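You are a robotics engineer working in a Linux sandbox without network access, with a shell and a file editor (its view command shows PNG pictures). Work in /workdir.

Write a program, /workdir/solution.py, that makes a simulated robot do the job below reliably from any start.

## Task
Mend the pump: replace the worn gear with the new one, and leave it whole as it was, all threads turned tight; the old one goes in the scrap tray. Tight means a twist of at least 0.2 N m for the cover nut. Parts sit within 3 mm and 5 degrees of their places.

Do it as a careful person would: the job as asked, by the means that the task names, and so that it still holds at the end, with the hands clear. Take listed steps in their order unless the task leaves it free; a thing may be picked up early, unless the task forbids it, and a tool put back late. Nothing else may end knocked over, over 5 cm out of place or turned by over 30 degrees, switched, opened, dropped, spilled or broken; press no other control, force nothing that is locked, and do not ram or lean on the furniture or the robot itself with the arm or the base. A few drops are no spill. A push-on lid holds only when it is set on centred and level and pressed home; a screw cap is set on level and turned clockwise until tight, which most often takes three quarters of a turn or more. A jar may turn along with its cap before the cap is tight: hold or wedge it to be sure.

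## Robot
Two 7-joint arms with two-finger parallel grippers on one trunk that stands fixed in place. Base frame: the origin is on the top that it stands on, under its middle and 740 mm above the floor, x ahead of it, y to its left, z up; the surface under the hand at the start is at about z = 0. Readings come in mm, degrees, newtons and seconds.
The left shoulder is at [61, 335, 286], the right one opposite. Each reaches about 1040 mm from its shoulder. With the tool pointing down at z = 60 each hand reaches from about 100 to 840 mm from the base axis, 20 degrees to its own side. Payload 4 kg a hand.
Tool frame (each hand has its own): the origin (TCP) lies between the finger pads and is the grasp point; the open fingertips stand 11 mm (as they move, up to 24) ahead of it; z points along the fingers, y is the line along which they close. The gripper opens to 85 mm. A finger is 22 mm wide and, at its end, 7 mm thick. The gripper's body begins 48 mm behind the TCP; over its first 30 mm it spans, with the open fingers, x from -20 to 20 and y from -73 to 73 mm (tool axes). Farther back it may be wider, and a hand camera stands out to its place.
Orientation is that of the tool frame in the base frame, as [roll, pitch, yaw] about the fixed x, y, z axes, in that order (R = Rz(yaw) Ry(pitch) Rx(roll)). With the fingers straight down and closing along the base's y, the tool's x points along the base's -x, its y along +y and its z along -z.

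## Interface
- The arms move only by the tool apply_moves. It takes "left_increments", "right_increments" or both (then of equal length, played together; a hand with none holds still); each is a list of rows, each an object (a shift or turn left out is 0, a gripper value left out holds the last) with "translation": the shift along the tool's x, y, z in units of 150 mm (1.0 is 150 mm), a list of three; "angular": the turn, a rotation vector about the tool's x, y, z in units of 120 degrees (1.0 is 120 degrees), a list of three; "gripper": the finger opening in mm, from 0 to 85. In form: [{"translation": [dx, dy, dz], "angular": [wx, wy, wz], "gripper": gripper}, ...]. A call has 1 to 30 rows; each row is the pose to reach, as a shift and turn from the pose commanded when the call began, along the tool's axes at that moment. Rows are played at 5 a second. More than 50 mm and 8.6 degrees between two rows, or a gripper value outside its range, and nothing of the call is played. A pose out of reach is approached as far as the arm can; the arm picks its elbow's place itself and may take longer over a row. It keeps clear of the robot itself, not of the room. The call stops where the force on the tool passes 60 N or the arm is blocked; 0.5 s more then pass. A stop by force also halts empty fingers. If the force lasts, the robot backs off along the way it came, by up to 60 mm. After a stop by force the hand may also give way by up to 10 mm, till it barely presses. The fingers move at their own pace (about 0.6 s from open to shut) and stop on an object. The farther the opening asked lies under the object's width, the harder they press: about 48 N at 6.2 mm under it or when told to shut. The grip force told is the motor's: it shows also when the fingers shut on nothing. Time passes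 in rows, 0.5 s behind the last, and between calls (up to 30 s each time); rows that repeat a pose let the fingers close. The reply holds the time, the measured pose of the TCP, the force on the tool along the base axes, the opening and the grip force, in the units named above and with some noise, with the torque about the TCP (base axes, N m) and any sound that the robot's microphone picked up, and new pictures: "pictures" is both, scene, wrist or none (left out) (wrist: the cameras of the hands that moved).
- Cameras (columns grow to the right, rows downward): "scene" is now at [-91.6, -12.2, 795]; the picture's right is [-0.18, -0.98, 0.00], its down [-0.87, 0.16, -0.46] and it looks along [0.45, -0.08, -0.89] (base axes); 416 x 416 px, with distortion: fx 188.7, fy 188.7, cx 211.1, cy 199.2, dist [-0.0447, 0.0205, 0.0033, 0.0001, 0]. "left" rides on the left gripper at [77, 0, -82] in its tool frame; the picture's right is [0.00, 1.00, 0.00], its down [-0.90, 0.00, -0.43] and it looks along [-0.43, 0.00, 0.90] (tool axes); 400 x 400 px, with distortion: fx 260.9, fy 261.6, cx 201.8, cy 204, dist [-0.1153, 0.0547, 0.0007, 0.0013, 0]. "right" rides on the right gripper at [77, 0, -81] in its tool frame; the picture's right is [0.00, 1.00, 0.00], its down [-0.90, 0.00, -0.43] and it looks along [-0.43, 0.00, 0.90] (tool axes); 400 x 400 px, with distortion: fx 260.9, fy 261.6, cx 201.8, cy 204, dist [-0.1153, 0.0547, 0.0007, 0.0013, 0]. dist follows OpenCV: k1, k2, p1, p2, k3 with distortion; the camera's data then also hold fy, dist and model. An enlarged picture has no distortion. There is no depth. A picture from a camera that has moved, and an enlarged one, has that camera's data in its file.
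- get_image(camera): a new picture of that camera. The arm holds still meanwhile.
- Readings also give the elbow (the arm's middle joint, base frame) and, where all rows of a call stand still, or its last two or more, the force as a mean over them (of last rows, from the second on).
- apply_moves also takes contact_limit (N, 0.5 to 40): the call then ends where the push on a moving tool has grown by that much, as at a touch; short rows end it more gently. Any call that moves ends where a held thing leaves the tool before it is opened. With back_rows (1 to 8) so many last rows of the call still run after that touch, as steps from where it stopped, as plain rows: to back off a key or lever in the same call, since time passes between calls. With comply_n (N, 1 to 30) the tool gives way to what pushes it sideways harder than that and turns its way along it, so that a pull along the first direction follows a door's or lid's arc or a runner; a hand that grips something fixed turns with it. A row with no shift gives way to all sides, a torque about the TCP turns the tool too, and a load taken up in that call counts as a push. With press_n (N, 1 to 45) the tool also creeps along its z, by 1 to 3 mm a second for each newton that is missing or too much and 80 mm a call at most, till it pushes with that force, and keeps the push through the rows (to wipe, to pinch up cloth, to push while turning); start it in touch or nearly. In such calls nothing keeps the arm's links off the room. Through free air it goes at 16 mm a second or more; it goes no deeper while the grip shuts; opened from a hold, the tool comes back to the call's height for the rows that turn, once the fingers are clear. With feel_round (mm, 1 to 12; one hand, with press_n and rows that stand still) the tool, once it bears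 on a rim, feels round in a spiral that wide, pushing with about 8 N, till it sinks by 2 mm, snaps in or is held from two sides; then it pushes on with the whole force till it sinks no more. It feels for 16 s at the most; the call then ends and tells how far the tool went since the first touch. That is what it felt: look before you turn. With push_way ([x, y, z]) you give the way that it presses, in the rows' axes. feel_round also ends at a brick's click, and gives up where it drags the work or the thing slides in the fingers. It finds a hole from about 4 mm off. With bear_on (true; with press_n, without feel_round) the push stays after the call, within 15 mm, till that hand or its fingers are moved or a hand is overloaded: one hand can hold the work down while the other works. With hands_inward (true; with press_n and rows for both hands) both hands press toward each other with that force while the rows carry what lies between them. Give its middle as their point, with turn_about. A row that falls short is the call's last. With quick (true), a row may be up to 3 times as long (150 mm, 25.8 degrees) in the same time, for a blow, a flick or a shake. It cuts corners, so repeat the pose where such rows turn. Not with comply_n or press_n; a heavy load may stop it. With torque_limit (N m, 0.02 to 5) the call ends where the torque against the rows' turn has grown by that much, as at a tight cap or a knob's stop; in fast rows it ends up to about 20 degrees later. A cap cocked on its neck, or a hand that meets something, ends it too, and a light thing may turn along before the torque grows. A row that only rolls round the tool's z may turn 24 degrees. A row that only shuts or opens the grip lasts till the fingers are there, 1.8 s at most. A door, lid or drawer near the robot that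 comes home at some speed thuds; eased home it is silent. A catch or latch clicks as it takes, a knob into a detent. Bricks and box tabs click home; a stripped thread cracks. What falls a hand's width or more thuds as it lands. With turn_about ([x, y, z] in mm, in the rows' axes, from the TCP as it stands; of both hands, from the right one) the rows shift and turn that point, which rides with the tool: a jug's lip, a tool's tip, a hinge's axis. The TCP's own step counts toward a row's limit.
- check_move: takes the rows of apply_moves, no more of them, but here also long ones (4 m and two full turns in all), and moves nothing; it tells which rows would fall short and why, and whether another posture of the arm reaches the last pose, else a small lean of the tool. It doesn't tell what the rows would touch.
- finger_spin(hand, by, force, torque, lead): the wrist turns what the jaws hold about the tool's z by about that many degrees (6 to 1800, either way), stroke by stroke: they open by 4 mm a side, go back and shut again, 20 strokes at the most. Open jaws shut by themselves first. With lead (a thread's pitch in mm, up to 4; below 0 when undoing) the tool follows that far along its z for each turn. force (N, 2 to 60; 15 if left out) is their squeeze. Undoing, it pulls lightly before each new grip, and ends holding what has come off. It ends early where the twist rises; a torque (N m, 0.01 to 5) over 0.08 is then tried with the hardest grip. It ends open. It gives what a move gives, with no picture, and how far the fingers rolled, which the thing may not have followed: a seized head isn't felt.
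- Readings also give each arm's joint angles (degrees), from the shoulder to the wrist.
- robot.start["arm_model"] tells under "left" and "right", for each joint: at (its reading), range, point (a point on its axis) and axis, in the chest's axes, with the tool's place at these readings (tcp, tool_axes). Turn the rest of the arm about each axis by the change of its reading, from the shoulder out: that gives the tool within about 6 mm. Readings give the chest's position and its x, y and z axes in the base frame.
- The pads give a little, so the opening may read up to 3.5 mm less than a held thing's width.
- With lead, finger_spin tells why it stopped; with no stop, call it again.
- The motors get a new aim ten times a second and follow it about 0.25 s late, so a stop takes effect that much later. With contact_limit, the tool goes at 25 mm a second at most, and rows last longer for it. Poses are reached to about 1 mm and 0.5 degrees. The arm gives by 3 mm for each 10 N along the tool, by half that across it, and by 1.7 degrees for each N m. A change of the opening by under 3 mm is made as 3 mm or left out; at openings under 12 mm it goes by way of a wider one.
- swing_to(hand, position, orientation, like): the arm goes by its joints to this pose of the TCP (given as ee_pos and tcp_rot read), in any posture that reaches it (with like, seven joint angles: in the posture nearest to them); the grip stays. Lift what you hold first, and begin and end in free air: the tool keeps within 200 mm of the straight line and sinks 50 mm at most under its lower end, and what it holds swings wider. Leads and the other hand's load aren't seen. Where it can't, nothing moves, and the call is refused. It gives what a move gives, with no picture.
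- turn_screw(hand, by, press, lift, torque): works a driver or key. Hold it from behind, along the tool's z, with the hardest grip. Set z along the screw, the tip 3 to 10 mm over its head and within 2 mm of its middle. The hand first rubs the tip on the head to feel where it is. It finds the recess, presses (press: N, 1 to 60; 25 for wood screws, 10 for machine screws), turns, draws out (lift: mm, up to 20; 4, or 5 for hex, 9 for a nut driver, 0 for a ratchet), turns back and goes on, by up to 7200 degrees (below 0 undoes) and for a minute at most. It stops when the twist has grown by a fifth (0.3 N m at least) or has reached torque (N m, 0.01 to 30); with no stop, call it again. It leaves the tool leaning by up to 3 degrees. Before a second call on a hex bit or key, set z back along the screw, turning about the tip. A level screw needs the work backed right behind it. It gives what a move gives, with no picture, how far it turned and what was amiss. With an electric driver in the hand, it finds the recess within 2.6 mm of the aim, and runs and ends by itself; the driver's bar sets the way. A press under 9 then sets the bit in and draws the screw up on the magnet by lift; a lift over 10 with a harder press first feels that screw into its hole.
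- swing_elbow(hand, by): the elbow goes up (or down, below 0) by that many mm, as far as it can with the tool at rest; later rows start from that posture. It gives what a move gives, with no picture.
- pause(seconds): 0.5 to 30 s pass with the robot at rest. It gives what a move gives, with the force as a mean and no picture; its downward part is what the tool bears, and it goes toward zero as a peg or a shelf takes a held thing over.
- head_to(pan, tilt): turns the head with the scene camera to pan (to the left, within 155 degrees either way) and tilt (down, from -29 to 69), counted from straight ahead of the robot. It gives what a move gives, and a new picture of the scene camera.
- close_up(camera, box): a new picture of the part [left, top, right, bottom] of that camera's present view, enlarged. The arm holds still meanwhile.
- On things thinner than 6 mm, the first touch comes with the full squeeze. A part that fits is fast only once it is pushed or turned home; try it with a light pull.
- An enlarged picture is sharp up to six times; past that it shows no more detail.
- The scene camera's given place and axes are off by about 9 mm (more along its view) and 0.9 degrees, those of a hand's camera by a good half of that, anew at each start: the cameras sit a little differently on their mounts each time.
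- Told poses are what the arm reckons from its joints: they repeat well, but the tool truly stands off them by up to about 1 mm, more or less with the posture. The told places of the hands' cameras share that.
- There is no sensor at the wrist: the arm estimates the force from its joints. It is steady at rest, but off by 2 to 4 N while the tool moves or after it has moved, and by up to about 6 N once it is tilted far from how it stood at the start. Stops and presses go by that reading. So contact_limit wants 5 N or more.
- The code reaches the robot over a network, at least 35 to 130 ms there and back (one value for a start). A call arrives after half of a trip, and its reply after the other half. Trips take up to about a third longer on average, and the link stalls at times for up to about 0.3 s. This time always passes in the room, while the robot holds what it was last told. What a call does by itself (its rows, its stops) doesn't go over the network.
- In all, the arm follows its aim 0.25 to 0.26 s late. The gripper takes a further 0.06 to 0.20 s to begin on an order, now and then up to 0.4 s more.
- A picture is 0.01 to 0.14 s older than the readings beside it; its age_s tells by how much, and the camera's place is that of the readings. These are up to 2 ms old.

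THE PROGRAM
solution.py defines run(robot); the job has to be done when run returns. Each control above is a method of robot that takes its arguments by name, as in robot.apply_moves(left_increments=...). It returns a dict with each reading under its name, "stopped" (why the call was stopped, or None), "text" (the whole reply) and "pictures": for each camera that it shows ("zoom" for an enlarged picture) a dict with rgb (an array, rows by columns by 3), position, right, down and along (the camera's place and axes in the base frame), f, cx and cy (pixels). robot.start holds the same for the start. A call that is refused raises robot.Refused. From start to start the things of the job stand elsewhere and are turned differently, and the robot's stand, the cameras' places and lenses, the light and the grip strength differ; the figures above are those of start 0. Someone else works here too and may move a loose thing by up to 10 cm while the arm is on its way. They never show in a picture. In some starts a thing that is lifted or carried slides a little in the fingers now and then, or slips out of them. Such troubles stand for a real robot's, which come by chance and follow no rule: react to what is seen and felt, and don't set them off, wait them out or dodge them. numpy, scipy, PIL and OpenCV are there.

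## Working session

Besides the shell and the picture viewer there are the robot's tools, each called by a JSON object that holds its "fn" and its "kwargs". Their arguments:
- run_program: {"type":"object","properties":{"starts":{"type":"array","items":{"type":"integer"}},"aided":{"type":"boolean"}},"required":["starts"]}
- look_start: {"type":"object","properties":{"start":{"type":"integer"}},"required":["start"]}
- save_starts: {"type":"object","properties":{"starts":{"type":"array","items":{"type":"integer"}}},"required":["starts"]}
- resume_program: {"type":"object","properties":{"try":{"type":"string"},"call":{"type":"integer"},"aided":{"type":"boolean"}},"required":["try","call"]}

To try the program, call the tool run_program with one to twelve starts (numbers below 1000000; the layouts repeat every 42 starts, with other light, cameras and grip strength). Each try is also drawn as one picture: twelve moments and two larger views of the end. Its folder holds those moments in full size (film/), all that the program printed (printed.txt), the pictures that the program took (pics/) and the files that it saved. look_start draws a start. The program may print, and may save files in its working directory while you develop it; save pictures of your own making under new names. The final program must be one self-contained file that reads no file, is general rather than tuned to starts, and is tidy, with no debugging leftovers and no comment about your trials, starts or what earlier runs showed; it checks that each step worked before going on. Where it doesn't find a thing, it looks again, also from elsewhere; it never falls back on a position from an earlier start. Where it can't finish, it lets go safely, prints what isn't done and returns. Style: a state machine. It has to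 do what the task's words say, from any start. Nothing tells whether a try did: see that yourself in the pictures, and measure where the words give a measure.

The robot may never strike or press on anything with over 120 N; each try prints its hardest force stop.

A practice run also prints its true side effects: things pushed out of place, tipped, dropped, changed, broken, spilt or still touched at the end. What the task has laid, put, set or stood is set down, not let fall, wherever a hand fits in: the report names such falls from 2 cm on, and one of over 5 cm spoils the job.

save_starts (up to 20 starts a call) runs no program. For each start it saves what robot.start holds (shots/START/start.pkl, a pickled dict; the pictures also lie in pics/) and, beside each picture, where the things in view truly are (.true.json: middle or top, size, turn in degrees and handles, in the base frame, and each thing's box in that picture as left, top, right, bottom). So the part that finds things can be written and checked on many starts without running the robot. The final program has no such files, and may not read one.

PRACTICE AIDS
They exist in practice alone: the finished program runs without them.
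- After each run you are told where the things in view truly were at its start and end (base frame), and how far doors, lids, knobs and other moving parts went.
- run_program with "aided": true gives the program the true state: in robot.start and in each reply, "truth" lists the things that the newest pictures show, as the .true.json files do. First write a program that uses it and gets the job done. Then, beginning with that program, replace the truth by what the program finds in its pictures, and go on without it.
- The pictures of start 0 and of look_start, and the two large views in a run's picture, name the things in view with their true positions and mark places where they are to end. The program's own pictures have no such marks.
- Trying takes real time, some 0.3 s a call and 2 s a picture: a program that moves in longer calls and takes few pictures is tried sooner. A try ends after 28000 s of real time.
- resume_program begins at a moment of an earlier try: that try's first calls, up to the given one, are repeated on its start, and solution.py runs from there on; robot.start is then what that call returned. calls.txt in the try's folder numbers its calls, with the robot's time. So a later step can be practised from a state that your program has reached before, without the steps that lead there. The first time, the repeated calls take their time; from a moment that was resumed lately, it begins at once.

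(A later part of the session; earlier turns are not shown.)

```bash
cd /workdir; cat src/g_cell.py
```

```text
# ---------------------------------------------------------------------------
# The bench: what is known of it, and the skills of looking, taking and putting
# ---------------------------------------------------------------------------

REST_HEIGHT, ELBOW_ROOM, SIDE_ROOM = 400.0, 260.0, 85.0
GOOD_FIT, TOUCH, PUSH = 0.55, 7.0, 12.0
OVER_PUMP = 104.0


def distance_to_segment(point, a, b):
    point, a, b = point[:2], a[:2], b[:2]
    return norm(a + (b - a) * np.clip((point - a) @ (b - a) / ((b - a) @ (b - a)), 0, 1) - point)


class Bench:
    def __init__(self, robot):
        self.link = Link(robot)
        self.arms = [Arm(self.link, "left"), Arm(self.link, "right")]
        self.scene = Camera(self.link)
        self.cameras = {arm: Camera(self.link, arm) for arm in self.arms}
        self.worker, self.pump, self.leaflet = self.arms[1], None, None
        self.nuts = [Part(COVER_NUT), Part(COVER_NUT)]
        self.cover, self.tray = Part(PUMP_COVER), Part(SCRAP_TRAY)
        self.new_gear, self.worn_gear, self.drive_gear = Part(NEW_GEAR), Part(WORN_GEAR), Part(DRIVE_GEAR)
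        self.parts = [*self.nuts, self.cover, self.tray, self.new_gear, self.worn_gear, self.drive_gear]
        self.posts = [Solid.prism(circle(48, *arm.shoulder[:2], 8), 0, 340) for arm in self.arms]
        self.posts.append(Solid.prism(circle(45, corners=8), 0, 400))
        self.free_ys = [point[1] for arm in self.arms for point in (arm.shoulder, spot(arm.pose))]

    # What stands where

    def other(self, arm):
        return self.arms[1 - self.arms.index(arm)]

    def holder(self, part):
        return next((arm for arm in self.arms if arm.held is part), None)

    def part_solids(self, *without):
        return [solid for part in self.parts if part.pose is not None and part not in without
                for solid in part.kind.body.solids_at(part.pose)]

    def leaflet_solids(self):
        if self.leaflet is None:
            return []
        return [solid for ahead in (0, -30) for solid in LEAFLET.solids_at(self.leaflet @ shift(y=ahead))]

    def solids(self, *without):
        pump = [] if self.pump is None else PUMP.solids_at(self.pump)
        return pump + self.posts + self.leaflet_solids() + self.part_solids(*without)

    def obstacles(self, *without):
        """All that the hands keep off. Far beside where they or any thing have been, there may be a wall."""
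        right, left = min(self.free_ys) - SIDE_ROOM, max(self.free_ys) + SIDE_ROOM
        walls = [Solid.prism(rectangle(-2000, 2000, *ys), 0, 2000) for ys in ((-2000, right), (left, 2000))]
        return self.solids(*without, *(arm.held for arm in self.arms)) + walls

    # Moving

    def rise(self, arm, height):
        top = raised(arm.aim, height)
        if top[2, 3] > arm.aim[2, 3]:
            arm.play(line(arm.aim, top))

    def rest(self, arm, room=lambda pose: 0.0, least=-1.0):
        """Puts the hand high before its shoulder, or farther out if that gives more room than the least."""
        obstacles = self.obstacles()
        poses = [arm.from_polar(radius, arm.outward * azimuth, REST_HEIGHT, 0)
                 for azimuth in range(-10, 91, 10) for radius in (300, 380, 460)]
        goal = max((pose for pose in poses if arm.is_clear(pose, 85, obstacles, 8.0)), key=room, default=poses[0])
        if room(goal) > least:
            high = raised(arm.aim, REST_HEIGHT)
            arm.travel(arm.route(goal, arm.gap, obstacles) or line(arm.aim, high) + arm.arc(high, goal))

    def make_room(self, arm, target):
        """Takes the other hand out of this arm's way to a pose."""
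        other, ends = self.other(arm), [spot(target), place(target, [0, 0, -WRIST_BEHIND_TOOL])]

        def room(pose):
            return min(ELBOW_ROOM, *(distance_to_segment(spot(pose), arm.shoulder, end) for end in ends))

        self.rest(other, room, room(other.aim) + 30 if other.aim[2, 3] > REST_HEIGHT - 30 else -1.0)

    def begin(self, moves, *touched):
        """Goes to the hover pose of the cheapest move that can be made, and gives it; or None."""
        around, beside, refusals = self.obstacles(), self.obstacles(*touched), 0
        for move in sorted(moves, key=lambda move: move.cost):
            arm, last_leg = move.arm, line(move.hover, move.touch, 12.0)
            if not (arm.in_reach(move.hover) and arm.in_reach(move.touch)
                    and all(arm.is_clear(pose, move.gap, beside, 1.0) for pose in last_leg[::-1])
                    and arm.is_clear(move.hover, move.gap, around, 8.0)):
                continue
            route = arm.route(move.hover, move.gap, around)
            if route is None:
                continue
            self.make_room(arm, move.touch)
            if arm.can_follow(route + [move.hover, move.touch]):
                arm.travel(route, None if arm.held else move.gap)
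                return move
            refusals += 1
            if refusals > 30:
                break
        return None

    def back_off(self, arm, distance=HOVER):
        arm.slide(arm.aim @ shift(z=-distance))

    # Looking

    def look_moves(self, arm, point, radius, distance, unlike=(), twists=range(-150, 151, 30)):
        """Poses from which the hand's camera has a ball round the point in view."""
        mount, room = self.cameras[arm].mount, float(np.clip(0.66 - radius / distance, 0.05, 0.42))
        azimuth, hiding = bearing(point - arm.shoulder), self.posts + self.leaflet_solids()
        hiding += [] if self.pump is None or self.over_pump(point) else PUMP.solids_at(self.pump)
        rays = [(0, -room), (room, -0.8 * room), (-room, -0.8 * room)]
        if radius < 50 and not arm.held:
            rays.append((0, 0))
        moves = []
        for twist, lean, (x, y) in itertools.product(twists, (0, 15, -15, 30, -30, -45), rays):
            facing = turn(z=azimuth) @ turn(y=lean) @ turn(z=twist) @ FINGERS_DOWN
            ray = (facing @ mount)[:3, :3] @ [x, y, 1] / norm([x, y, 1])
            eye, slant = point - distance * ray, angle_between(-ray, UP)
            if (slant < 55 and all(angle_between(ray, point - view.eye) > 30 for view in unlike)
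                    and not any(solid.hides(point[None], eye, skin=-8.0)[0] for solid in hiding)):
                tool = shift(*(eye - place(facing, spot(mount)))) @ facing
                cost = arm.effort(tool) + 0.6 * slant + 60 * (arm is not self.worker)
                moves.append(Move(cost, arm, tool, tool, 85))
        return moves

    def look_at(self, point, radius, unlike=(), arms=None):
        """Brings a hand's camera over a point; gives the camera and its view."""
        arms = arms or [arm for arm in self.arms if not self.other(arm).held]
        for distance in (170 + 1.1 * radius, 260 + 1.1 * radius):
            move = self.begin([move for arm in arms for move in self.look_moves(arm, point, radius, distance, unlike)])
            if move:
                camera = self.cameras[move.arm]
                if not camera.calibrated:
                    self.calibrate(move.arm)
                    return self.look_at(point, radius, unlike, [move.arm])
                return camera, camera.shoot()
        raise Setback("no hand can look at the place")

    def over_pump(self, point):
        x, y, _ = place(inverse(self.pump), point)
        return PLATE[0, 0] - 12 < x < PLATE[2, 0] + 12 and PLATE[0, 1] - 12 < y < PLATE[2, 1] + 12

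    def calibrate(self, arm):
        """Finds how the hand's camera sits on its mount, and the pump's pose, from views all round it."""
        camera, middle = self.cameras[arm], place(self.pump, [0, -10, 25])
        camera.calibrated, views, poses = True, [], []
        shape, on_pump = Shape(1).add(PUMP, np.eye(4)), [part for part in self.parts if self.is_seated(part)]
        for part in on_pump:
            shape.add(part.kind.shape, inverse(self.pump) @ part.pose)
        sense = -1 if arm.twist() > 0 else 1
        for twist, distance in ((-120, 270), (0, 230), (120, 270)):
            twists = sense * twist + np.array([0, -25, 25])
            if not self.begin(self.look_moves(arm, middle, 105, distance, views[-1:], twists)
                              + self.look_moves(arm, middle, 105, distance + 70, views[-1:], twists)):
                continue
            view = camera.close_up(camera.shoot(), middle, 135)
            pose, share = find_afloat(shape, view, self.pump)
            if share > GOOD_FIT + 0.15:
                views.append(view)
                poses.append(pose)
        if len(views) < 2:
            camera.calibrated = arm is not self.worker
            raise Setback("the pump is not to be seen well from two sides")
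        numbers = mounting(shape, views, poses)
        camera.correction = nudge(numbers[:6])
        if arm is self.worker:
            self.move_pump(flat_pose(*numbers[6:]))

    def move_pump(self, pose):
        """Takes a better pose for the pump, and for the parts that sit on it."""
        for part in self.parts:
            if self.is_seated(part):
                part.pose = pose @ inverse(self.pump) @ part.pose
        self.pump = pose

    def is_seated(self, part):
        return (part.sure and not self.holder(part) and self.over_pump(part.middle)
                and part.pose[2, 3] > 20 and tilt_of(part.pose) < 5)

    def refit_pump(self, view):
        pose, share = fit_pose(PUMP, [view], self.pump, on_table(2, 1), FINE_REACHES, self.part_solids())
        if share > GOOD_FIT:
            self.move_pump(pose)

    def best_fit(self, part, views, seeds, spread, reaches):
        """The best pose refined from the seeds, with its merit from 0 to 1."""
        kind, others = part.kind, self.solids(part)
        spins = (0, 12, -12) if kind.symmetry == TOOTH_ANGLE else (0,)
        reaches = np.maximum(reaches, kind.radius / 70)
        fits = [fit_pose(kind.shape, views, seed @ turn(z=spin), spread, reaches, others)
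                for seed in seeds for spin in spins]
        return max(((pose, share * coloured(kind, views, pose, others)) for pose, share in fits
                    if kind.body.corners_at(pose)[:, 2].min() > -3.5), key=lambda fit: fit[1], default=(None, 0.0))

    def check(self, arm, part):
        """Looks whether a thing is where it is thought to be, and corrects its pose."""
        camera = self.cameras[arm]
        view = camera.shoot()
        if self.over_pump(part.middle):
            self.refit_pump(view)
        view = camera.close_up(view, part.middle, 1.35 * part.kind.radius)
        seed, spread = part.pose, [3, 3, 0.5, 1, 1, 6]
        if tilt_of(seed) < 1.5:
            seed, spread = flat_pose(*seed[:2, 3], yaw_of(seed), seed[2, 3]), on_table(3, 6)
        pose, merit = self.best_fit(part, [view], [seed], spread, COARSE_REACHES[1:])
        part.sure = merit > GOOD_FIT
        if part.sure:
            part.pose = pose
        return part.sure

    def check_hold(self, arm):
        """Measures how the held thing sits in the fingers."""
        camera, part = self.cameras[arm], arm.held
        view = camera.shoot()
        self.refit_pump(view)
        view = camera.close_up(view, part.middle, part.kind.radius + 12)
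        pose, merit = self.best_fit(part, [view], [part.pose], [1.5, 1.5, 1, 2, 2, 4], FINE_REACHES)
        if merit < GOOD_FIT + 0.15:
            slid = [arm.pose @ shift(x, 0, z) @ turn(y=pitch) @ arm.hold
                    for x, z, pitch in itertools.product((-4, 0, 4), (0, 5, 10), (-8, 0, 8))]
            pose, merit = max((pose, merit), self.best_fit(part, [view], slid, [3, 3, 3, 5, 5, 6], FINE_REACHES),
                              key=lambda fit: fit[1])
        if merit < GOOD_FIT - 0.1:
            raise Setback(f"the {part.kind.name} is not seen well in the fingers")
        part.pose, arm.hold = pose, inverse(arm.pose) @ pose

    # Finding

    def scene_views(self):
        """Enlarged pictures of the bench, with the head turned this way and that."""
        for pan in (0, 50, -50):
            self.link.call("head_to", pan=pan, tilt=62)
            view = self.scene.shoot()
            for point in ([230, 190, 0], [230, -190, 0], [620, -190, 0], [620, 190, 0], [200, -520, 0], [200, 520, 0]):
                point = np.array(point, float)
                if view.lens.shows(view.project(point)):
                    yield self.scene.close_up(view, point, 300)

    def search_views(self, part):
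        """Views in which a thing may be, the likeliest first."""
        def hand_view(point, radius):
            try:
                yield self.look_at(np.array([*point[:2], 15.0]), radius)[1]
            except Setback:
                return

        if part.pose is not None:
            yield from hand_view(part.middle, 70)
        for arm in self.arms:
            self.rest(arm)
        yield from itertools.islice(self.scene_views(), 6)
        for point in (spot(self.pump), *(arm.shoulder * [1, k, 0] + [x, 0, 0] for arm in self.arms
                                         for x, k in ((110, 0.55), (200, 1.0), (420, 0.5)))):
            yield from hand_view(point, 170)
        yield from self.scene_views()

    def sightings(self, part, view):
        """Points at which the thing seems to be in a view."""
        kind = part.kind
        if kind is PUMP_COVER:
            middle = view.on_level(view.lens.size * [0.5, 0.4], 0)
            reach = min(0.5 * view.lens.size[0] / view.pixels_per_mm(middle), 260)
            poses = [flat_pose(*middle[:2], yaw) for yaw in range(0, 180, 6)]
            found = sweep(COVER, view, poses, reach, max(4.0, reach / 40))
            points = [spot(pose) + 10 * UP for score, pose in found if score > 0.2 and not self.over_pump(spot(pose))]
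            return points + [place(self.pump, [0, 0, 60])] * bool(view.sees(spot(self.pump)[None], [])[0])
        return [point for point, _, _ in self.blobs_of(part, view)]

    def blobs_of(self, part, view):
        least, most = (1500, 40000) if part.kind is SCRAP_TRAY else (130, 3200)
        known = [solid for other in (*self.nuts, self.new_gear) if other is not part and other.sure
                 for solid in other.kind.body.solids_at(other.pose)]
        if part.pose is None and self.pump is not None:
            known += PUMP.solids_at(self.pump) + COVER.solids_at(self.cover.pose)
        return blobs(view, part.kind.tint, 15, least, most, known + self.leaflet_solids())

    def measure(self, part, point):
        """Finds a thing's pose near a point from two sides; tells whether it is there."""
        kind, views = part.kind, []
        self.free_ys += [point[1] - kind.radius, point[1] + kind.radius]
        for _ in range(2):
            camera, view = self.look_at(point, kind.radius + 25, views)
            if kind.tint:
                point = min(self.sightings(part, view), default=None,
                            key=lambda seen: norm(view.project(seen) - view.project(point)))
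                if point is None:
                    return False
            views.append(camera.close_up(view, point, 1.4 * kind.radius + 10))
        pose, merit = self.pose_in(part, views, point)
        if merit > GOOD_FIT:
            part.seen_at(pose)
        return merit > GOOD_FIT

    def pose_in(self, part, views, point):
        """The pose of a thing that may lie any way, from two views of it."""
        kind, spread = part.kind, [4, 4, 3, 6, 6, 10]
        if kind.waist:
            found = [self.blobs_of(part, view) for view in views]
            if not all(found):
                return None, 0.0
            seeds = lying_poses(kind, views, [min(some, key=lambda blob: norm(blob[0] - point))[2] for some in found])
        else:
            levels = (0, HOUSING_TOP, STUD_TOP - 6) if kind is PUMP_COVER and self.over_pump(point) else (0,)
            seeds = [pose for z in levels for _, pose in sweep(
                kind.shape, views[0], [flat_pose(*point[:2], yaw, z) for yaw in range(0, 180, 4)], 45, 3)]
            spread = spread if len(levels) > 1 else on_table(5, 5)
        if part.pose is not None and norm((part.middle - point)[:2]) < 60:
            seeds.append(part.pose)
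        pose, merit = self.best_fit(part, views, seeds, spread, COARSE_REACHES)
        if merit > GOOD_FIT and tilt_of(pose) < 6 and abs(pose[2, 3]) < 3:
            return self.best_fit(part, views, [flat_pose(*pose[:2, 3], yaw_of(pose))], on_table(2, 4), FINE_REACHES)
        return pose, merit

    def locate(self, part):
        """Makes sure where a thing is, searching wider and wider."""
        if part.sure:
            return
        tried, expected = [], spot(self.pump) if part.pose is None else part.middle
        for view in self.search_views(part):
            for point in sorted(self.sightings(part, view), key=lambda point: norm(point - expected))[:3]:
                if sum(norm(point - other) < 30 for other in tried) < 2:
                    tried.append(point)
                    try:
                        if self.measure(part, point):
                            return
                    except Setback:
                        continue
        raise Setback(f"the {part.kind.name} is not to be found")

    def free_spot(self, part, arms):
        """A bare place on the table near the pump that these arms can reach from above."""
        x, y = part.kind.room
        room, obstacles = Solid.prism(rectangle(-x, x, -y, y), 0, 100), self.obstacles(part)

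        def cost(pose):
            radii = [norm((spot(pose) - arm.shoulder)[:2]) for arm in arms]
            return (norm(spot(pose) - spot(self.pump)) + 0.5 * norm(spot(pose) - part.middle)
                    + sum(2 * max(0.0, 320 - radius, radius - 600) for radius in radii))

        def usable(pose):
            hands = [pose @ shift(z=35) @ turn(z=yaw) @ FINGERS_DOWN for yaw in (0, 180)]
            return all(room.moved(pose).clears(other, 0) for other in obstacles) and all(
                any(arm.in_reach(hand) and arm.is_clear(hand, 60, obstacles, 8.0) for hand in hands) for arm in arms)

        spots = filter(usable, sorted((self.pump @ shift(*point) for point in grid(330, 330, 15)), key=cost))
        spots, corners = list(itertools.islice(spots, 150)), grid(x, y, 4)
        for _ in range(8):
            if not spots:
                break
            _, view = self.look_at(spot(spots[0]), np.hypot(x, y) + 10)
            solids = self.solids()
            for k, pose in enumerate(list(spots)):
                points = place(pose, corners)
                seen = view.sees(points, solids)
                if seen.mean() > (0.6 if k == 0 else 0.9):
                    if clutter(view, points[seen]) < 1:
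                        return pose
                elif k > 0:
                    continue
                spots = [other for other in spots if other is not pose]
        raise Setback(f"there is no free place for the {part.kind.name}")

    # Taking and putting

    def take(self, part, moves):
        """Takes a thing by the best of these grasps and lifts it; gives the arm, or None if none will do."""
        move = self.begin(moves, part)
        if move is None:
            return None
        arm, before = move.arm, part.pose
        if not self.cameras[arm].calibrated:
            self.calibrate(arm)
            return self.take(part, moves)
        if not self.check(arm, part):
            raise Setback(f"the {part.kind.name} is no longer where it was")
        waist = [0, 0, move.grip.height]
        touch = shift(*(place(part.pose, waist) - place(before, waist))) @ move.touch
        part.sure = False
        arm.slide(touch @ shift(z=-45))
        if arm.feel_to(touch, PUSH) > 3.5:
            raise Setback(f"the fingers met something on the way to the {part.kind.name}")
        arm.take_hold(part, move.grip.width)
        self.lift(arm)
        return arm

    def lift(self, arm):
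        """Draws the held thing up, gently for as long as it may still be caught."""
        seated = self.over_pump(arm.held.middle)
        if seated and arm.feel_to(shift(z=32) @ arm.aim, 25) > 4:
            raise Setback(f"the {arm.held.kind.name} does not come off")
        arm.slide(shift(z=max(5.0, (OVER_PUMP if seated else 55) - arm.held.pose[2, 3])) @ arm.aim)

    def carry_over(self, arm, tools, point, level, height):
        """Carries the held thing over a point, turned as the best of these (cost, tool) pairs turns it."""
        kind, moves = arm.held.kind, []
        for cost, tool in tools:
            pose = standing_on(level, kind, tool @ arm.hold)
            touch = shift(*(point - kind.body.corners_at(pose).mean(0))[:2]) @ pose @ inverse(arm.hold)
            moves.append(Move(cost + arm.effort(touch), arm, shift(z=height) @ touch, touch, arm.held_width + 18))
        return self.begin(moves)

    def lower(self, move):
        """Lowers the held thing till it bears, lets go and backs off."""
        arm, part, below = move.arm, move.arm.held, shift(z=-8) @ move.touch
        arm.slide(shift(z=25) @ move.touch)
        if arm.feel_to(below, TOUCH) > 12 and arm.feel_to(below, PUSH) > 24:
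            raise Setback(f"the {part.kind.name} met something on its way down")
        arm.let_go(move.gap)
        part.pose, part.sure = move.touch @ arm.hold, False
        self.back_off(arm)

    def set_down(self, arm, pose):
        """Sets the held thing on a free spot, as upright as the grasp allows."""
        part, tools = arm.held, []
        for tilt, tool in rests_in_reach(part.kind, arm.hold, arm.held_width):
            square = yaw_of(pose) - yaw_of(tool @ arm.hold)
            yaws = square + np.arange(0, 360, 180 if part.kind is PUMP_COVER else 20)
            tools += [(3 * tilt, turn(z=yaw) @ tool) for yaw in yaws]
        move = self.carry_over(arm, tools, spot(pose), 0, 55)
        if move is None:
            raise Setback(f"the {part.kind.name} cannot be brought to the free place")
        self.lower(move)
        if tilt_of(part.pose) < 5:
            self.check(arm, part)

    def grasps(self, arm, part, to_right=True):
        heading = yaw_of(self.pump) if self.is_seated(part) else None
        straight = [move for move in straight_grasps(arm, part, heading) if arm.in_reach(move.touch)]
        waist = [] if self.is_seated(part) else waist_grasps(arm, part, to_right)
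        for move in waist:
            move.cost += 100
        return straight + waist

    def set_aside(self, part, receiver):
        """Brings a thing to a free spot that the receiving arm reaches."""
        arm = self.holder(part)
        if arm:
            return self.set_down(arm, self.free_spot(part, {arm, receiver}))
        self.locate(part)
        for arm in (self.worker, self.other(self.worker)):
            if self.grasps(arm, part):
                pose = self.free_spot(part, {arm, receiver})
                if self.take(part, self.grasps(arm, part)):
                    return self.set_down(arm, pose)
        part.sure = False
        raise Setback(f"no hand can take the {part.kind.name}")

    def put_in_tray(self, arm):
        """Sets the held thing into the tray; tells whether this arm gets there."""
        for _ in range(3):
            self.locate(self.tray)
            way = spot(self.tray.pose) - arm.shoulder
            tools = [(0, turn(z=bearing(way)) @ turn(y=lean) @ turn(z=twist) @ FINGERS_DOWN)
                     for lean in range(-40, 41, 8) for twist in range(-150, 151, 30)]
            move = self.carry_over(arm, tools, spot(self.tray.pose), TRAY_FLOOR, 42)
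            if move is None:
                return False
            before = spot(self.tray.pose)
            if self.check(arm, self.tray) and norm(spot(self.tray.pose) - before) < 8:
                self.lower(move)
                return True
        raise Setback("the tray does not stay where it is seen")

    def tray_holds_something(self):
        camera, view = self.look_at(self.tray.middle, self.tray.kind.radius)
        if not self.check(camera.arm, self.tray):
            raise Setback("the tray is no longer where it was")
        floor = place(self.tray.pose, grid(*np.subtract(TRAY_INSIDE, 6), 2) + (TRAY_FLOOR + 3) * UP)
        floor = floor[view.sees(floor, TRAY.solids_at(self.tray.pose)[1:])]
        return 4 * (1 - sample(scarlet(view), view.project(floor))).sum() > 300

    def is_in_tray(self, part):
        x, y, z = place(inverse(self.tray.pose), part.middle)
        return abs(x) < TRAY_INSIDE[0] and abs(y) < TRAY_INSIDE[1] and z < TRAY_RIM

    # Fitting

    def sits_at(self, part, seat, height_play=2.5):
        x, y, z = spot(inverse(self.pump @ seat) @ part.pose)
        return part.sure and np.hypot(x, y) < 2.5 and -2.5 < z < height_play and tilt_of(part.pose) < 5

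    def recheck(self, part):
        camera, _ = self.look_at(part.middle, part.kind.radius + 25)
        return self.check(camera.arm, part)

    def insert(self, arm, seat, entry):
        """Puts the held part down to its seat on the pump; it first meets the pump at the entry's height."""
        part, along = arm.held, yaw_of(self.pump)

        def tools():
            return [self.pump @ seat @ turn(z=spin) @ inverse(arm.hold)
                    for spin in np.arange(0, 360, part.kind.symmetry)]

        def above(tool, height):
            return shift(z=height - seat[2, 3]) @ tool

        if not self.begin([Move(arm.effort(tool) + 3 * abs(wrap(yaw_of(tool) - along, 180)), arm,
                                above(tool, OVER_PUMP), tool, part.kind.straight.opening) for tool in tools()]):
            raise Setback(f"the {part.kind.name} cannot be brought over the pump")
        for _ in range(3):
            self.check_hold(arm)
            tool = min(tools(), key=lambda tool: norm(turn_of(inverse(arm.aim) @ tool)))
            arm.travel(line(arm.aim, above(tool, OVER_PUMP - 8)) + line(above(tool, OVER_PUMP - 8), above(tool, entry + 6)))
            if self.push_home(arm, tool):
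                arm.let_go(part.kind.straight.opening)
                part.pose = tool @ arm.hold
                self.back_off(arm)
                part.sure = self.check(arm, part) and self.sits_at(part, seat)
                return
            self.lift(arm)
        raise Setback(f"the {part.kind.name} does not go home")

    def push_home(self, arm, tool):
        def home():
            return arm.pose[2, 3] < tool[2, 3] + 3.5

        def down():
            return (-arm.aim[2, :3]).tolist()

        arm.feel_to(shift(z=-7) @ tool, PUSH)
        if not home() and arm.held.kind.symmetry == TOOTH_ANGLE:
            part = arm.held.pose
            rocking = [part @ turn(z=angle) @ inverse(part) @ arm.aim for angle in
                       (2, 4, 6, 8, 10, 5, 0, -2, -4, -6, -8, -10, -5, 0)]
            arm.play(rocking, press_n=6, push_way=down())
        if not home():
            arm.play([arm.aim] * 2, press_n=10, feel_round=3, push_way=down())
        return home()
```

```bash
cd /workdir; cat src/f_parts.py src/d_find.py
```

```text
# ---------------------------------------------------------------------------
# The loose things and the ways to grasp them
# ---------------------------------------------------------------------------

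@dataclass(frozen=True)
class Grip:
    """A place to hold a thing: its height on the thing's axis, its width, the opening to come with."""
    height: float
    width: float
    opening: float


@dataclass(frozen=True)
class Kind:
    name: str
    shape: Shape
    body: Shape                         # a simpler solid, for silhouettes and clearances
    tint: Optional[Callable]
    radius: float
    symmetry: float                     # it looks the same after a turn by this angle
    straight: Optional[Grip] = None     # from above its top; the height is the TCP's
    waist: Optional[Grip] = None        # across its widest place, from any side
    rests: tuple = (0,)                 # the tilts at which it stays on the table
    room: tuple = (45, 45)              # half the table that it wants when set aside


def gear_kind(name, tint):
    return Kind(name, GEAR, TOOTHLESS_GEAR, tint, 26, TOOTH_ANGLE, Grip(51, 12, 30), Grip(18.7, 35, 58),
                (0, 43, 90, 123), (50, 50))


NEW_GEAR, WORN_GEAR = gear_kind("new gear", brass), gear_kind("worn gear", rust)
DRIVE_GEAR = gear_kind("drive gear", None)
COVER_NUT = Kind("cover nut", NUT, NUT, brass, 20, 15, Grip(30, 26.5, 44), Grip(21.7, 26.5, 50), (0, 71, 90))
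PUMP_COVER = Kind("cover", COVER, COVER, None, 66, 180, Grip(32.5, 28, 50), room=(76, 52))
SCRAP_TRAY = Kind("scrap tray", TRAY, TRAY, scarlet, 88, 180)


class Part:
    """A loose thing: where it was last known to be, and whether that is still to be trusted."""

    def __init__(self, kind):
        self.kind, self.pose, self.sure = kind, None, False

    def seen_at(self, pose):
        self.pose, self.sure = pose, True

    @property
    def middle(self):
        return self.kind.body.corners_at(self.pose).mean(0)


@dataclass
class Move:
    """The hand goes through the air to hover, and from there straight to touch."""
    cost: float
    arm: Arm
    hover: np.ndarray
    touch: np.ndarray
    gap: float
    grip: Optional[Grip] = None


HOVER, MOST_LEAN = 80.0, 55.0


def grasp(arm, tool, grip, cost=0.0):
    return Move(cost + arm.effort(tool), arm, tool @ shift(z=-HOVER), tool, grip.opening, grip)


def straight_grasps(arm, part, heading=None):
    """Grasps along the thing's axis; with a heading, the nearer to it or its opposite the better."""
    kind = part.kind
    if tilt_of(part.pose) > 50:
        return []
    first = TOOTH_ANGLE / 2 if kind.symmetry == TOOTH_ANGLE else 0.0
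    tools = [part.pose @ shift(z=kind.straight.height) @ turn(z=spin) @ FINGERS_DOWN
             for spin in np.arange(first, 360, kind.symmetry)]
    return [grasp(arm, tool, kind.straight, 0 if heading is None else 3 * abs(wrap(yaw_of(tool) - heading, 180)))
            for tool in tools]


def tool_for_tilt(hold, tilt):
    """The tool's turn, as upright as can be, that gives a held thing this tilt."""
    axis = (FINGERS_DOWN @ hold)[:3, 2]
    wanted = (turn(z=bearing(axis)) @ turn(y=tilt))[:3, 2]
    return turn_onto(axis, wanted) @ FINGERS_DOWN


def standing_on(level, kind, pose):
    """The pose moved up or down till the thing's lowest corner is on the level."""
    return shift(z=level - kind.body.corners_at(pose)[:, 2].min()) @ pose


def rests_in_reach(kind, hold, width):
    """The tilts at which a held thing can be set down with the hand off the table, as (tilt, tool)."""
    for tilt in kind.rests:
        tool = standing_on(0, kind, tool_for_tilt(hold, tilt) @ hold) @ inverse(hold)
        if lean_of(tool) <= MOST_LEAN and hand_shape(round(width)).corners_at(tool)[:, 2].min() > 1.5:
            yield tilt, tool


def waist_grasps(arm, part, to_right=True):
    """Grasps across the thing from any side; the more upright it can then be set, the better."""
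    kind, grip, axis = part.kind, part.kind.waist, part.pose[:3, 2]
    if grip is None:
        return []
    waist, moves = place(part.pose, [0, 0, grip.height]), []
    side = bearing(axis) if tilt_of(part.pose) > 10 else yaw_of(part.pose)
    for way, lean in [(0, 0), *itertools.product(np.arange(0, 360, 18), (12, 20, 28, 36, 44, 52))]:
        along = -(turn(z=side + way) @ turn(y=lean))[:3, 2]
        across = np.cross(along, axis)
        if norm(across) < 0.15 or abs(across[2]) > 0.35 * norm(across):
            continue
        for closing in (across / norm(across), -across / norm(across)):
            facing = shift(*waist)
            facing[:3, :3] = np.c_[np.cross(closing, along), closing, along]
            for depth, aside in itertools.product((10, 6, 2), (0, 7, -7)):
                tool = facing @ shift(aside, 0, depth - fingertips(grip.width))
                if hand_shape(round(grip.width)).corners_at(tool)[:, 2].min() < 1.5 or not arm.in_reach(tool):
                    continue
                rest = next(rests_in_reach(kind, inverse(tool) @ part.pose, grip.width), None)
                if rest:
                    righting = 2 * rest[0] + lean_of(rest[1]) if to_right else 0
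                    moves.append(grasp(arm, tool, grip, righting + 4 * (10 - depth) + 2 * abs(aside)))
    return moves


# ---------------------------------------------------------------------------
# Finding things in pictures
# ---------------------------------------------------------------------------

COARSE_REACHES, FINE_REACHES = (6, 4, 3, 2, 1.3, 0.9, 0.6), (3, 2, 1.3, 0.9, 0.6)
SWAY = (0.6, 0.6, 0.3)                  # how far two views of one thing may disagree


def scarlet(view):
    return ramp(view.red, 0.3, 0.48) * (1 - ramp(view.ochre, 0.11, 0.2))


def rust(view):
    return ramp(view.ochre, 0.08, 0.16) * ramp(view.red - 0.42 * view.ochre, 0.03, 0.1)


def brass(view):
    return ramp(view.ochre, 0.08, 0.19) * (1 - ramp(view.red - 0.45 * view.ochre, 0.06, 0.16))


def blobs(view, tint, z, least, most, known=()):
    """Patches of a tint whose areas in mm2 fit, as (point at height z, area, mask), largest first."""
    mask = (tint(view) > 0.5).astype(np.uint8)
    pixels = np.argwhere(mask)[:, ::-1]
    mask[pixels[:, 1], pixels[:, 0]] = view.sees(view.on_level(pixels, 0), known)
    count, labels, stats, middles = cv2.connectedComponentsWithStats(
        cv2.morphologyEx(mask, cv2.MORPH_CLOSE, np.ones((3, 3), np.uint8)))
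    found = []
    for label in range(1, count):
        point = view.on_level(middles[label], z)
        area = stats[label, cv2.CC_STAT_AREA] / view.pixels_per_mm(point) ** 2
        if least < area < most and stats[label, cv2.CC_STAT_AREA] >= 6 and norm(point) < 1100:
            found.append((point, area, labels == label))
    return sorted(found, key=lambda blob: -blob[1])


def grid(half_x, half_y, step):
    """Points of the level z = 0 round the origin."""
    xs, ys = (np.arange(-(half // step), half // step + 1) * step for half in (half_x, half_y))
    return np.array([[x, y, 0.0] for x in xs for y in ys])


def sweep(shape, view, poses, reach, step, others=(), keep=3):
    """Shifts the shape about each pose; the best placings as (score, pose), best first."""
    field = view.edge_field(max(0.6, 0.45 * step * view.pixels_per_mm(spot(poses[0]))))
    offsets, scored = grid(reach, reach, step), []
    for pose in poses:
        points, tangents = shape.seen_edges(pose, view.eye, others)
        if len(points) < 12:
            continue
        few = np.linspace(0, len(points) - 1, min(len(points), 90)).astype(int)
        points = place(pose, points[few])
        x, y = view.crossings(points, tangents[few] @ pose[:3, :3].T)[1].T
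        found = sample(field, view.project(points + offsets[:, None]))
        scores = (found * np.c_[x * x - y * y, 2 * x * y]).sum(2).mean(1)
        scored += [(scores[k], shift(*offsets[k]) @ pose) for k in np.argsort(-scores)[:2]]
    best = []
    for score, pose in sorted(scored, key=lambda item: -item[0]):
        if len(best) < keep and all(norm(spot(pose) - spot(other)) > 2.5 * step
                                    or norm(turn_of(inverse(pose) @ other)) > 15 for _, other in best):
            best.append((score, pose))
    return best


def fit_pose(shape, views, pose, spread, reaches, others=()):
    """Refines a pose by shifts and turns in its own frame; gives it with the share of edges found."""
    def pose_for(numbers, view):
        sway = numbers[6:] if view is views[0] else -numbers[6:]
        return shift(*sway) @ pose @ nudge(numbers)

    spread = [*spread, *SWAY] if len(views) > 1 else spread
    numbers, share = fit_edges(shape, views, pose_for, np.zeros(len(spread)), spread, reaches, others)
    return pose @ nudge(numbers), share


def on_table(shift_by, turn_by):
    """The spread for a thing that stands level at a known height."""
    return [shift_by, shift_by, 1e-3, 1e-3, 1e-3, turn_by]


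def find_standing(shape, view, near, yaws, reach, step, others=()):
    """The best fit of a thing that stands on the level of a point, within reach of that point."""
    poses = [shift(*near) @ turn(z=yaw) for yaw in yaws]
    fits = [fit_pose(shape, [view], pose, on_table(3 * step, 10), step * np.array([2, 1.5, 1, 0.6, 0.4]), others)
            for _, pose in sweep(shape, view, poses, reach, step, others)]
    return max(fits, key=lambda fit: fit[1], default=(None, 0.0))


def find_afloat(shape, view, pose):
    """The pose at which a standing thing seems to be to a camera whose place is not yet known."""
    along = (view.eye - spot(pose)) / norm(view.eye - spot(pose))
    poses = [shift(*(along * closer)) @ pose @ turn(z=yaw) for closer in range(-30, 31, 10) for yaw in (-4, 0, 4)]
    fits = [fit_pose(shape, [view], seed, [8, 8, 15, 1.5, 1.5, 3], (6, *COARSE_REACHES))
            for _, seed in sweep(shape, view, poses, 45, 3, keep=4)]
    return max(fits, key=lambda fit: fit[1], default=(None, 0.0))


def find_leaflet(view):
    found = []
    for middle in grid(300, 400, 200) + [500, 0, 0]:
        facing = bearing(middle - view.eye) - 90
        found += sweep(LEAFLET, view, [flat_pose(*middle[:2], facing + yaw) for yaw in range(-80, 81, 5)], 100, 12, keep=1)
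    score, pose = max(found, key=lambda item: item[0], default=(0.0, None))
    return fit_pose(LEAFLET, [view], pose, on_table(30, 10), (20, 12, 8))[0] if score > 0.2 else None


def find_pump(view, known):
    """The closed pump, known by its two brass nuts and then by its edges; or None."""
    nuts = [point for point, _, _ in blobs(view, brass, NUT_SEAT + 20, 250, 1500, known)]
    fits = []
    for a, b in itertools.permutations(nuts, 2):
        if abs(norm(b - a) - (STUDS[1] - STUDS[0])) < 14:
            fits.append(find_standing(CLOSED_PUMP, view, (a + b) / 2 * [1, 1, 0], bearing(b - a) + np.array([-4, 0, 4]), 12, 3))
    pose, share = max(fits, key=lambda fit: fit[1], default=(None, 0.0))
    return pose if share > 0.5 else None


def coloured(kind, views, pose, others):
    """Whether the thing's colour shows just inside its edges, from 0 to 1."""
    if kind.tint is None:
        return 1.0
    middle, tints = kind.body.corners_at(np.eye(4)).mean(0), []
    for view in views:
        points, _ = kind.shape.seen_edges(pose, view.eye, [*view.hand, *others])
        pixels = view.project(place(pose, middle + 0.88 * (points - middle)))
        tints.append(sample(kind.tint(view), pixels[view.lens.shows(pixels)]))
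    tints = np.concatenate(tints)
    return float(ramp(tints.mean(), 0.15, 0.6)) if len(tints) else 0.0


def mounting(shape, views, poses):
    """A camera's error (six numbers) and a standing thing's x, y and yaw, from its poses in several views."""
    def pose_for(numbers, view):
        return view.told @ inverse(nudge(numbers[:6])) @ inverse(view.told) @ flat_pose(*numbers[6:])

    def misses(numbers):
        return np.r_[np.ravel([shape.corners_at(pose_for(numbers, view))[:16] - shape.corners_at(pose)[:16]
                               for view, pose in zip(views, poses)]), (numbers - start) / spread]

    start = np.r_[np.zeros(6), poses[0][:2, 3], yaw_of(poses[0])]
    spread = np.array([5, 5, 5, 0.7, 0.7, 0.7, 20, 20, 5])
    return fit_edges(shape, views, pose_for, least_squares(misses, start).x, spread, (2, 1.5, 1, 0.7, 0.7))[0]


def crossing_of(views, pixels):
    """The point nearest to the rays through these pixels."""
    sides = [np.eye(3) - np.outer(way, way) for way in map(View.ray, views, pixels)]
    return np.linalg.lstsq(sum(sides), sum(side @ view.eye for side, view in zip(sides, views)), rcond=None)[0]


def middle_of(mask):
    moments = cv2.moments(mask, True)
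    return np.array([moments["m10"], moments["m01"]]) / moments["m00"]


def overlap(view, mask, solids):
    """How well the solids' silhouette matches a mask, from 0 to 1."""
    drawn = view.silhouette(solids)
    return np.count_nonzero(drawn & mask) / max(np.count_nonzero(drawn | mask), 1)


def lying_poses(kind, views, masks):
    """Poses of a round thing whose silhouettes match the masks: one for each way to rest, and some more."""
    masks = [cv2.morphologyEx(mask.astype(np.uint8), cv2.MORPH_CLOSE, cv2.getStructuringElement(
        cv2.MORPH_ELLIPSE, (31, 31))) for mask in masks]
    target = crossing_of(views, [middle_of(mask) for mask in masks])
    middle = kind.body.corners_at(np.eye(4)).mean(0)

    def best_for(tilt):
        scored = []
        for yaw in np.linspace(0, 360, 1 + int(29 * np.sin(np.radians(tilt))), endpoint=False):
            pose = shift(*target) @ turn(z=yaw) @ turn(y=tilt) @ shift(*-middle)
            drawn = [view.silhouette(kind.body.solids_at(pose)) for view in views]
            if all(mask.any() for mask in drawn):
                pose = shift(*(target - crossing_of(views, map(middle_of, drawn)))) @ pose
                solids = kind.body.solids_at(pose)
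                scored.append((sum(overlap(*pair, solids) for pair in zip(views, masks)), pose))
        return max(scored, key=lambda item: item[0], default=(0.0, shift(*target)))

    leaning = sorted(map(best_for, range(10, 180, 15)), key=lambda item: -item[0])
    return [pose for _, pose in [*map(best_for, (*kind.rests, 180)), *leaning[:3]]]


def clutter(view, points):
    """How far the picture at these points of the table is from plain table; plain under 1."""
    pixels = view.project(points)
    grey = cv2.GaussianBlur(view.light, (0, 0), 0.8)
    steps = cv2.morphologyEx(grey, cv2.MORPH_GRADIENT, np.ones((5, 5), np.uint8))
    tints = np.abs(view.ochre) + np.abs(view.red)
    return max(sample(steps, pixels).max() / 0.16, sample(tints, pixels).max() / 0.2,
               -sample(view.light, pixels).min() / 0.9)
```

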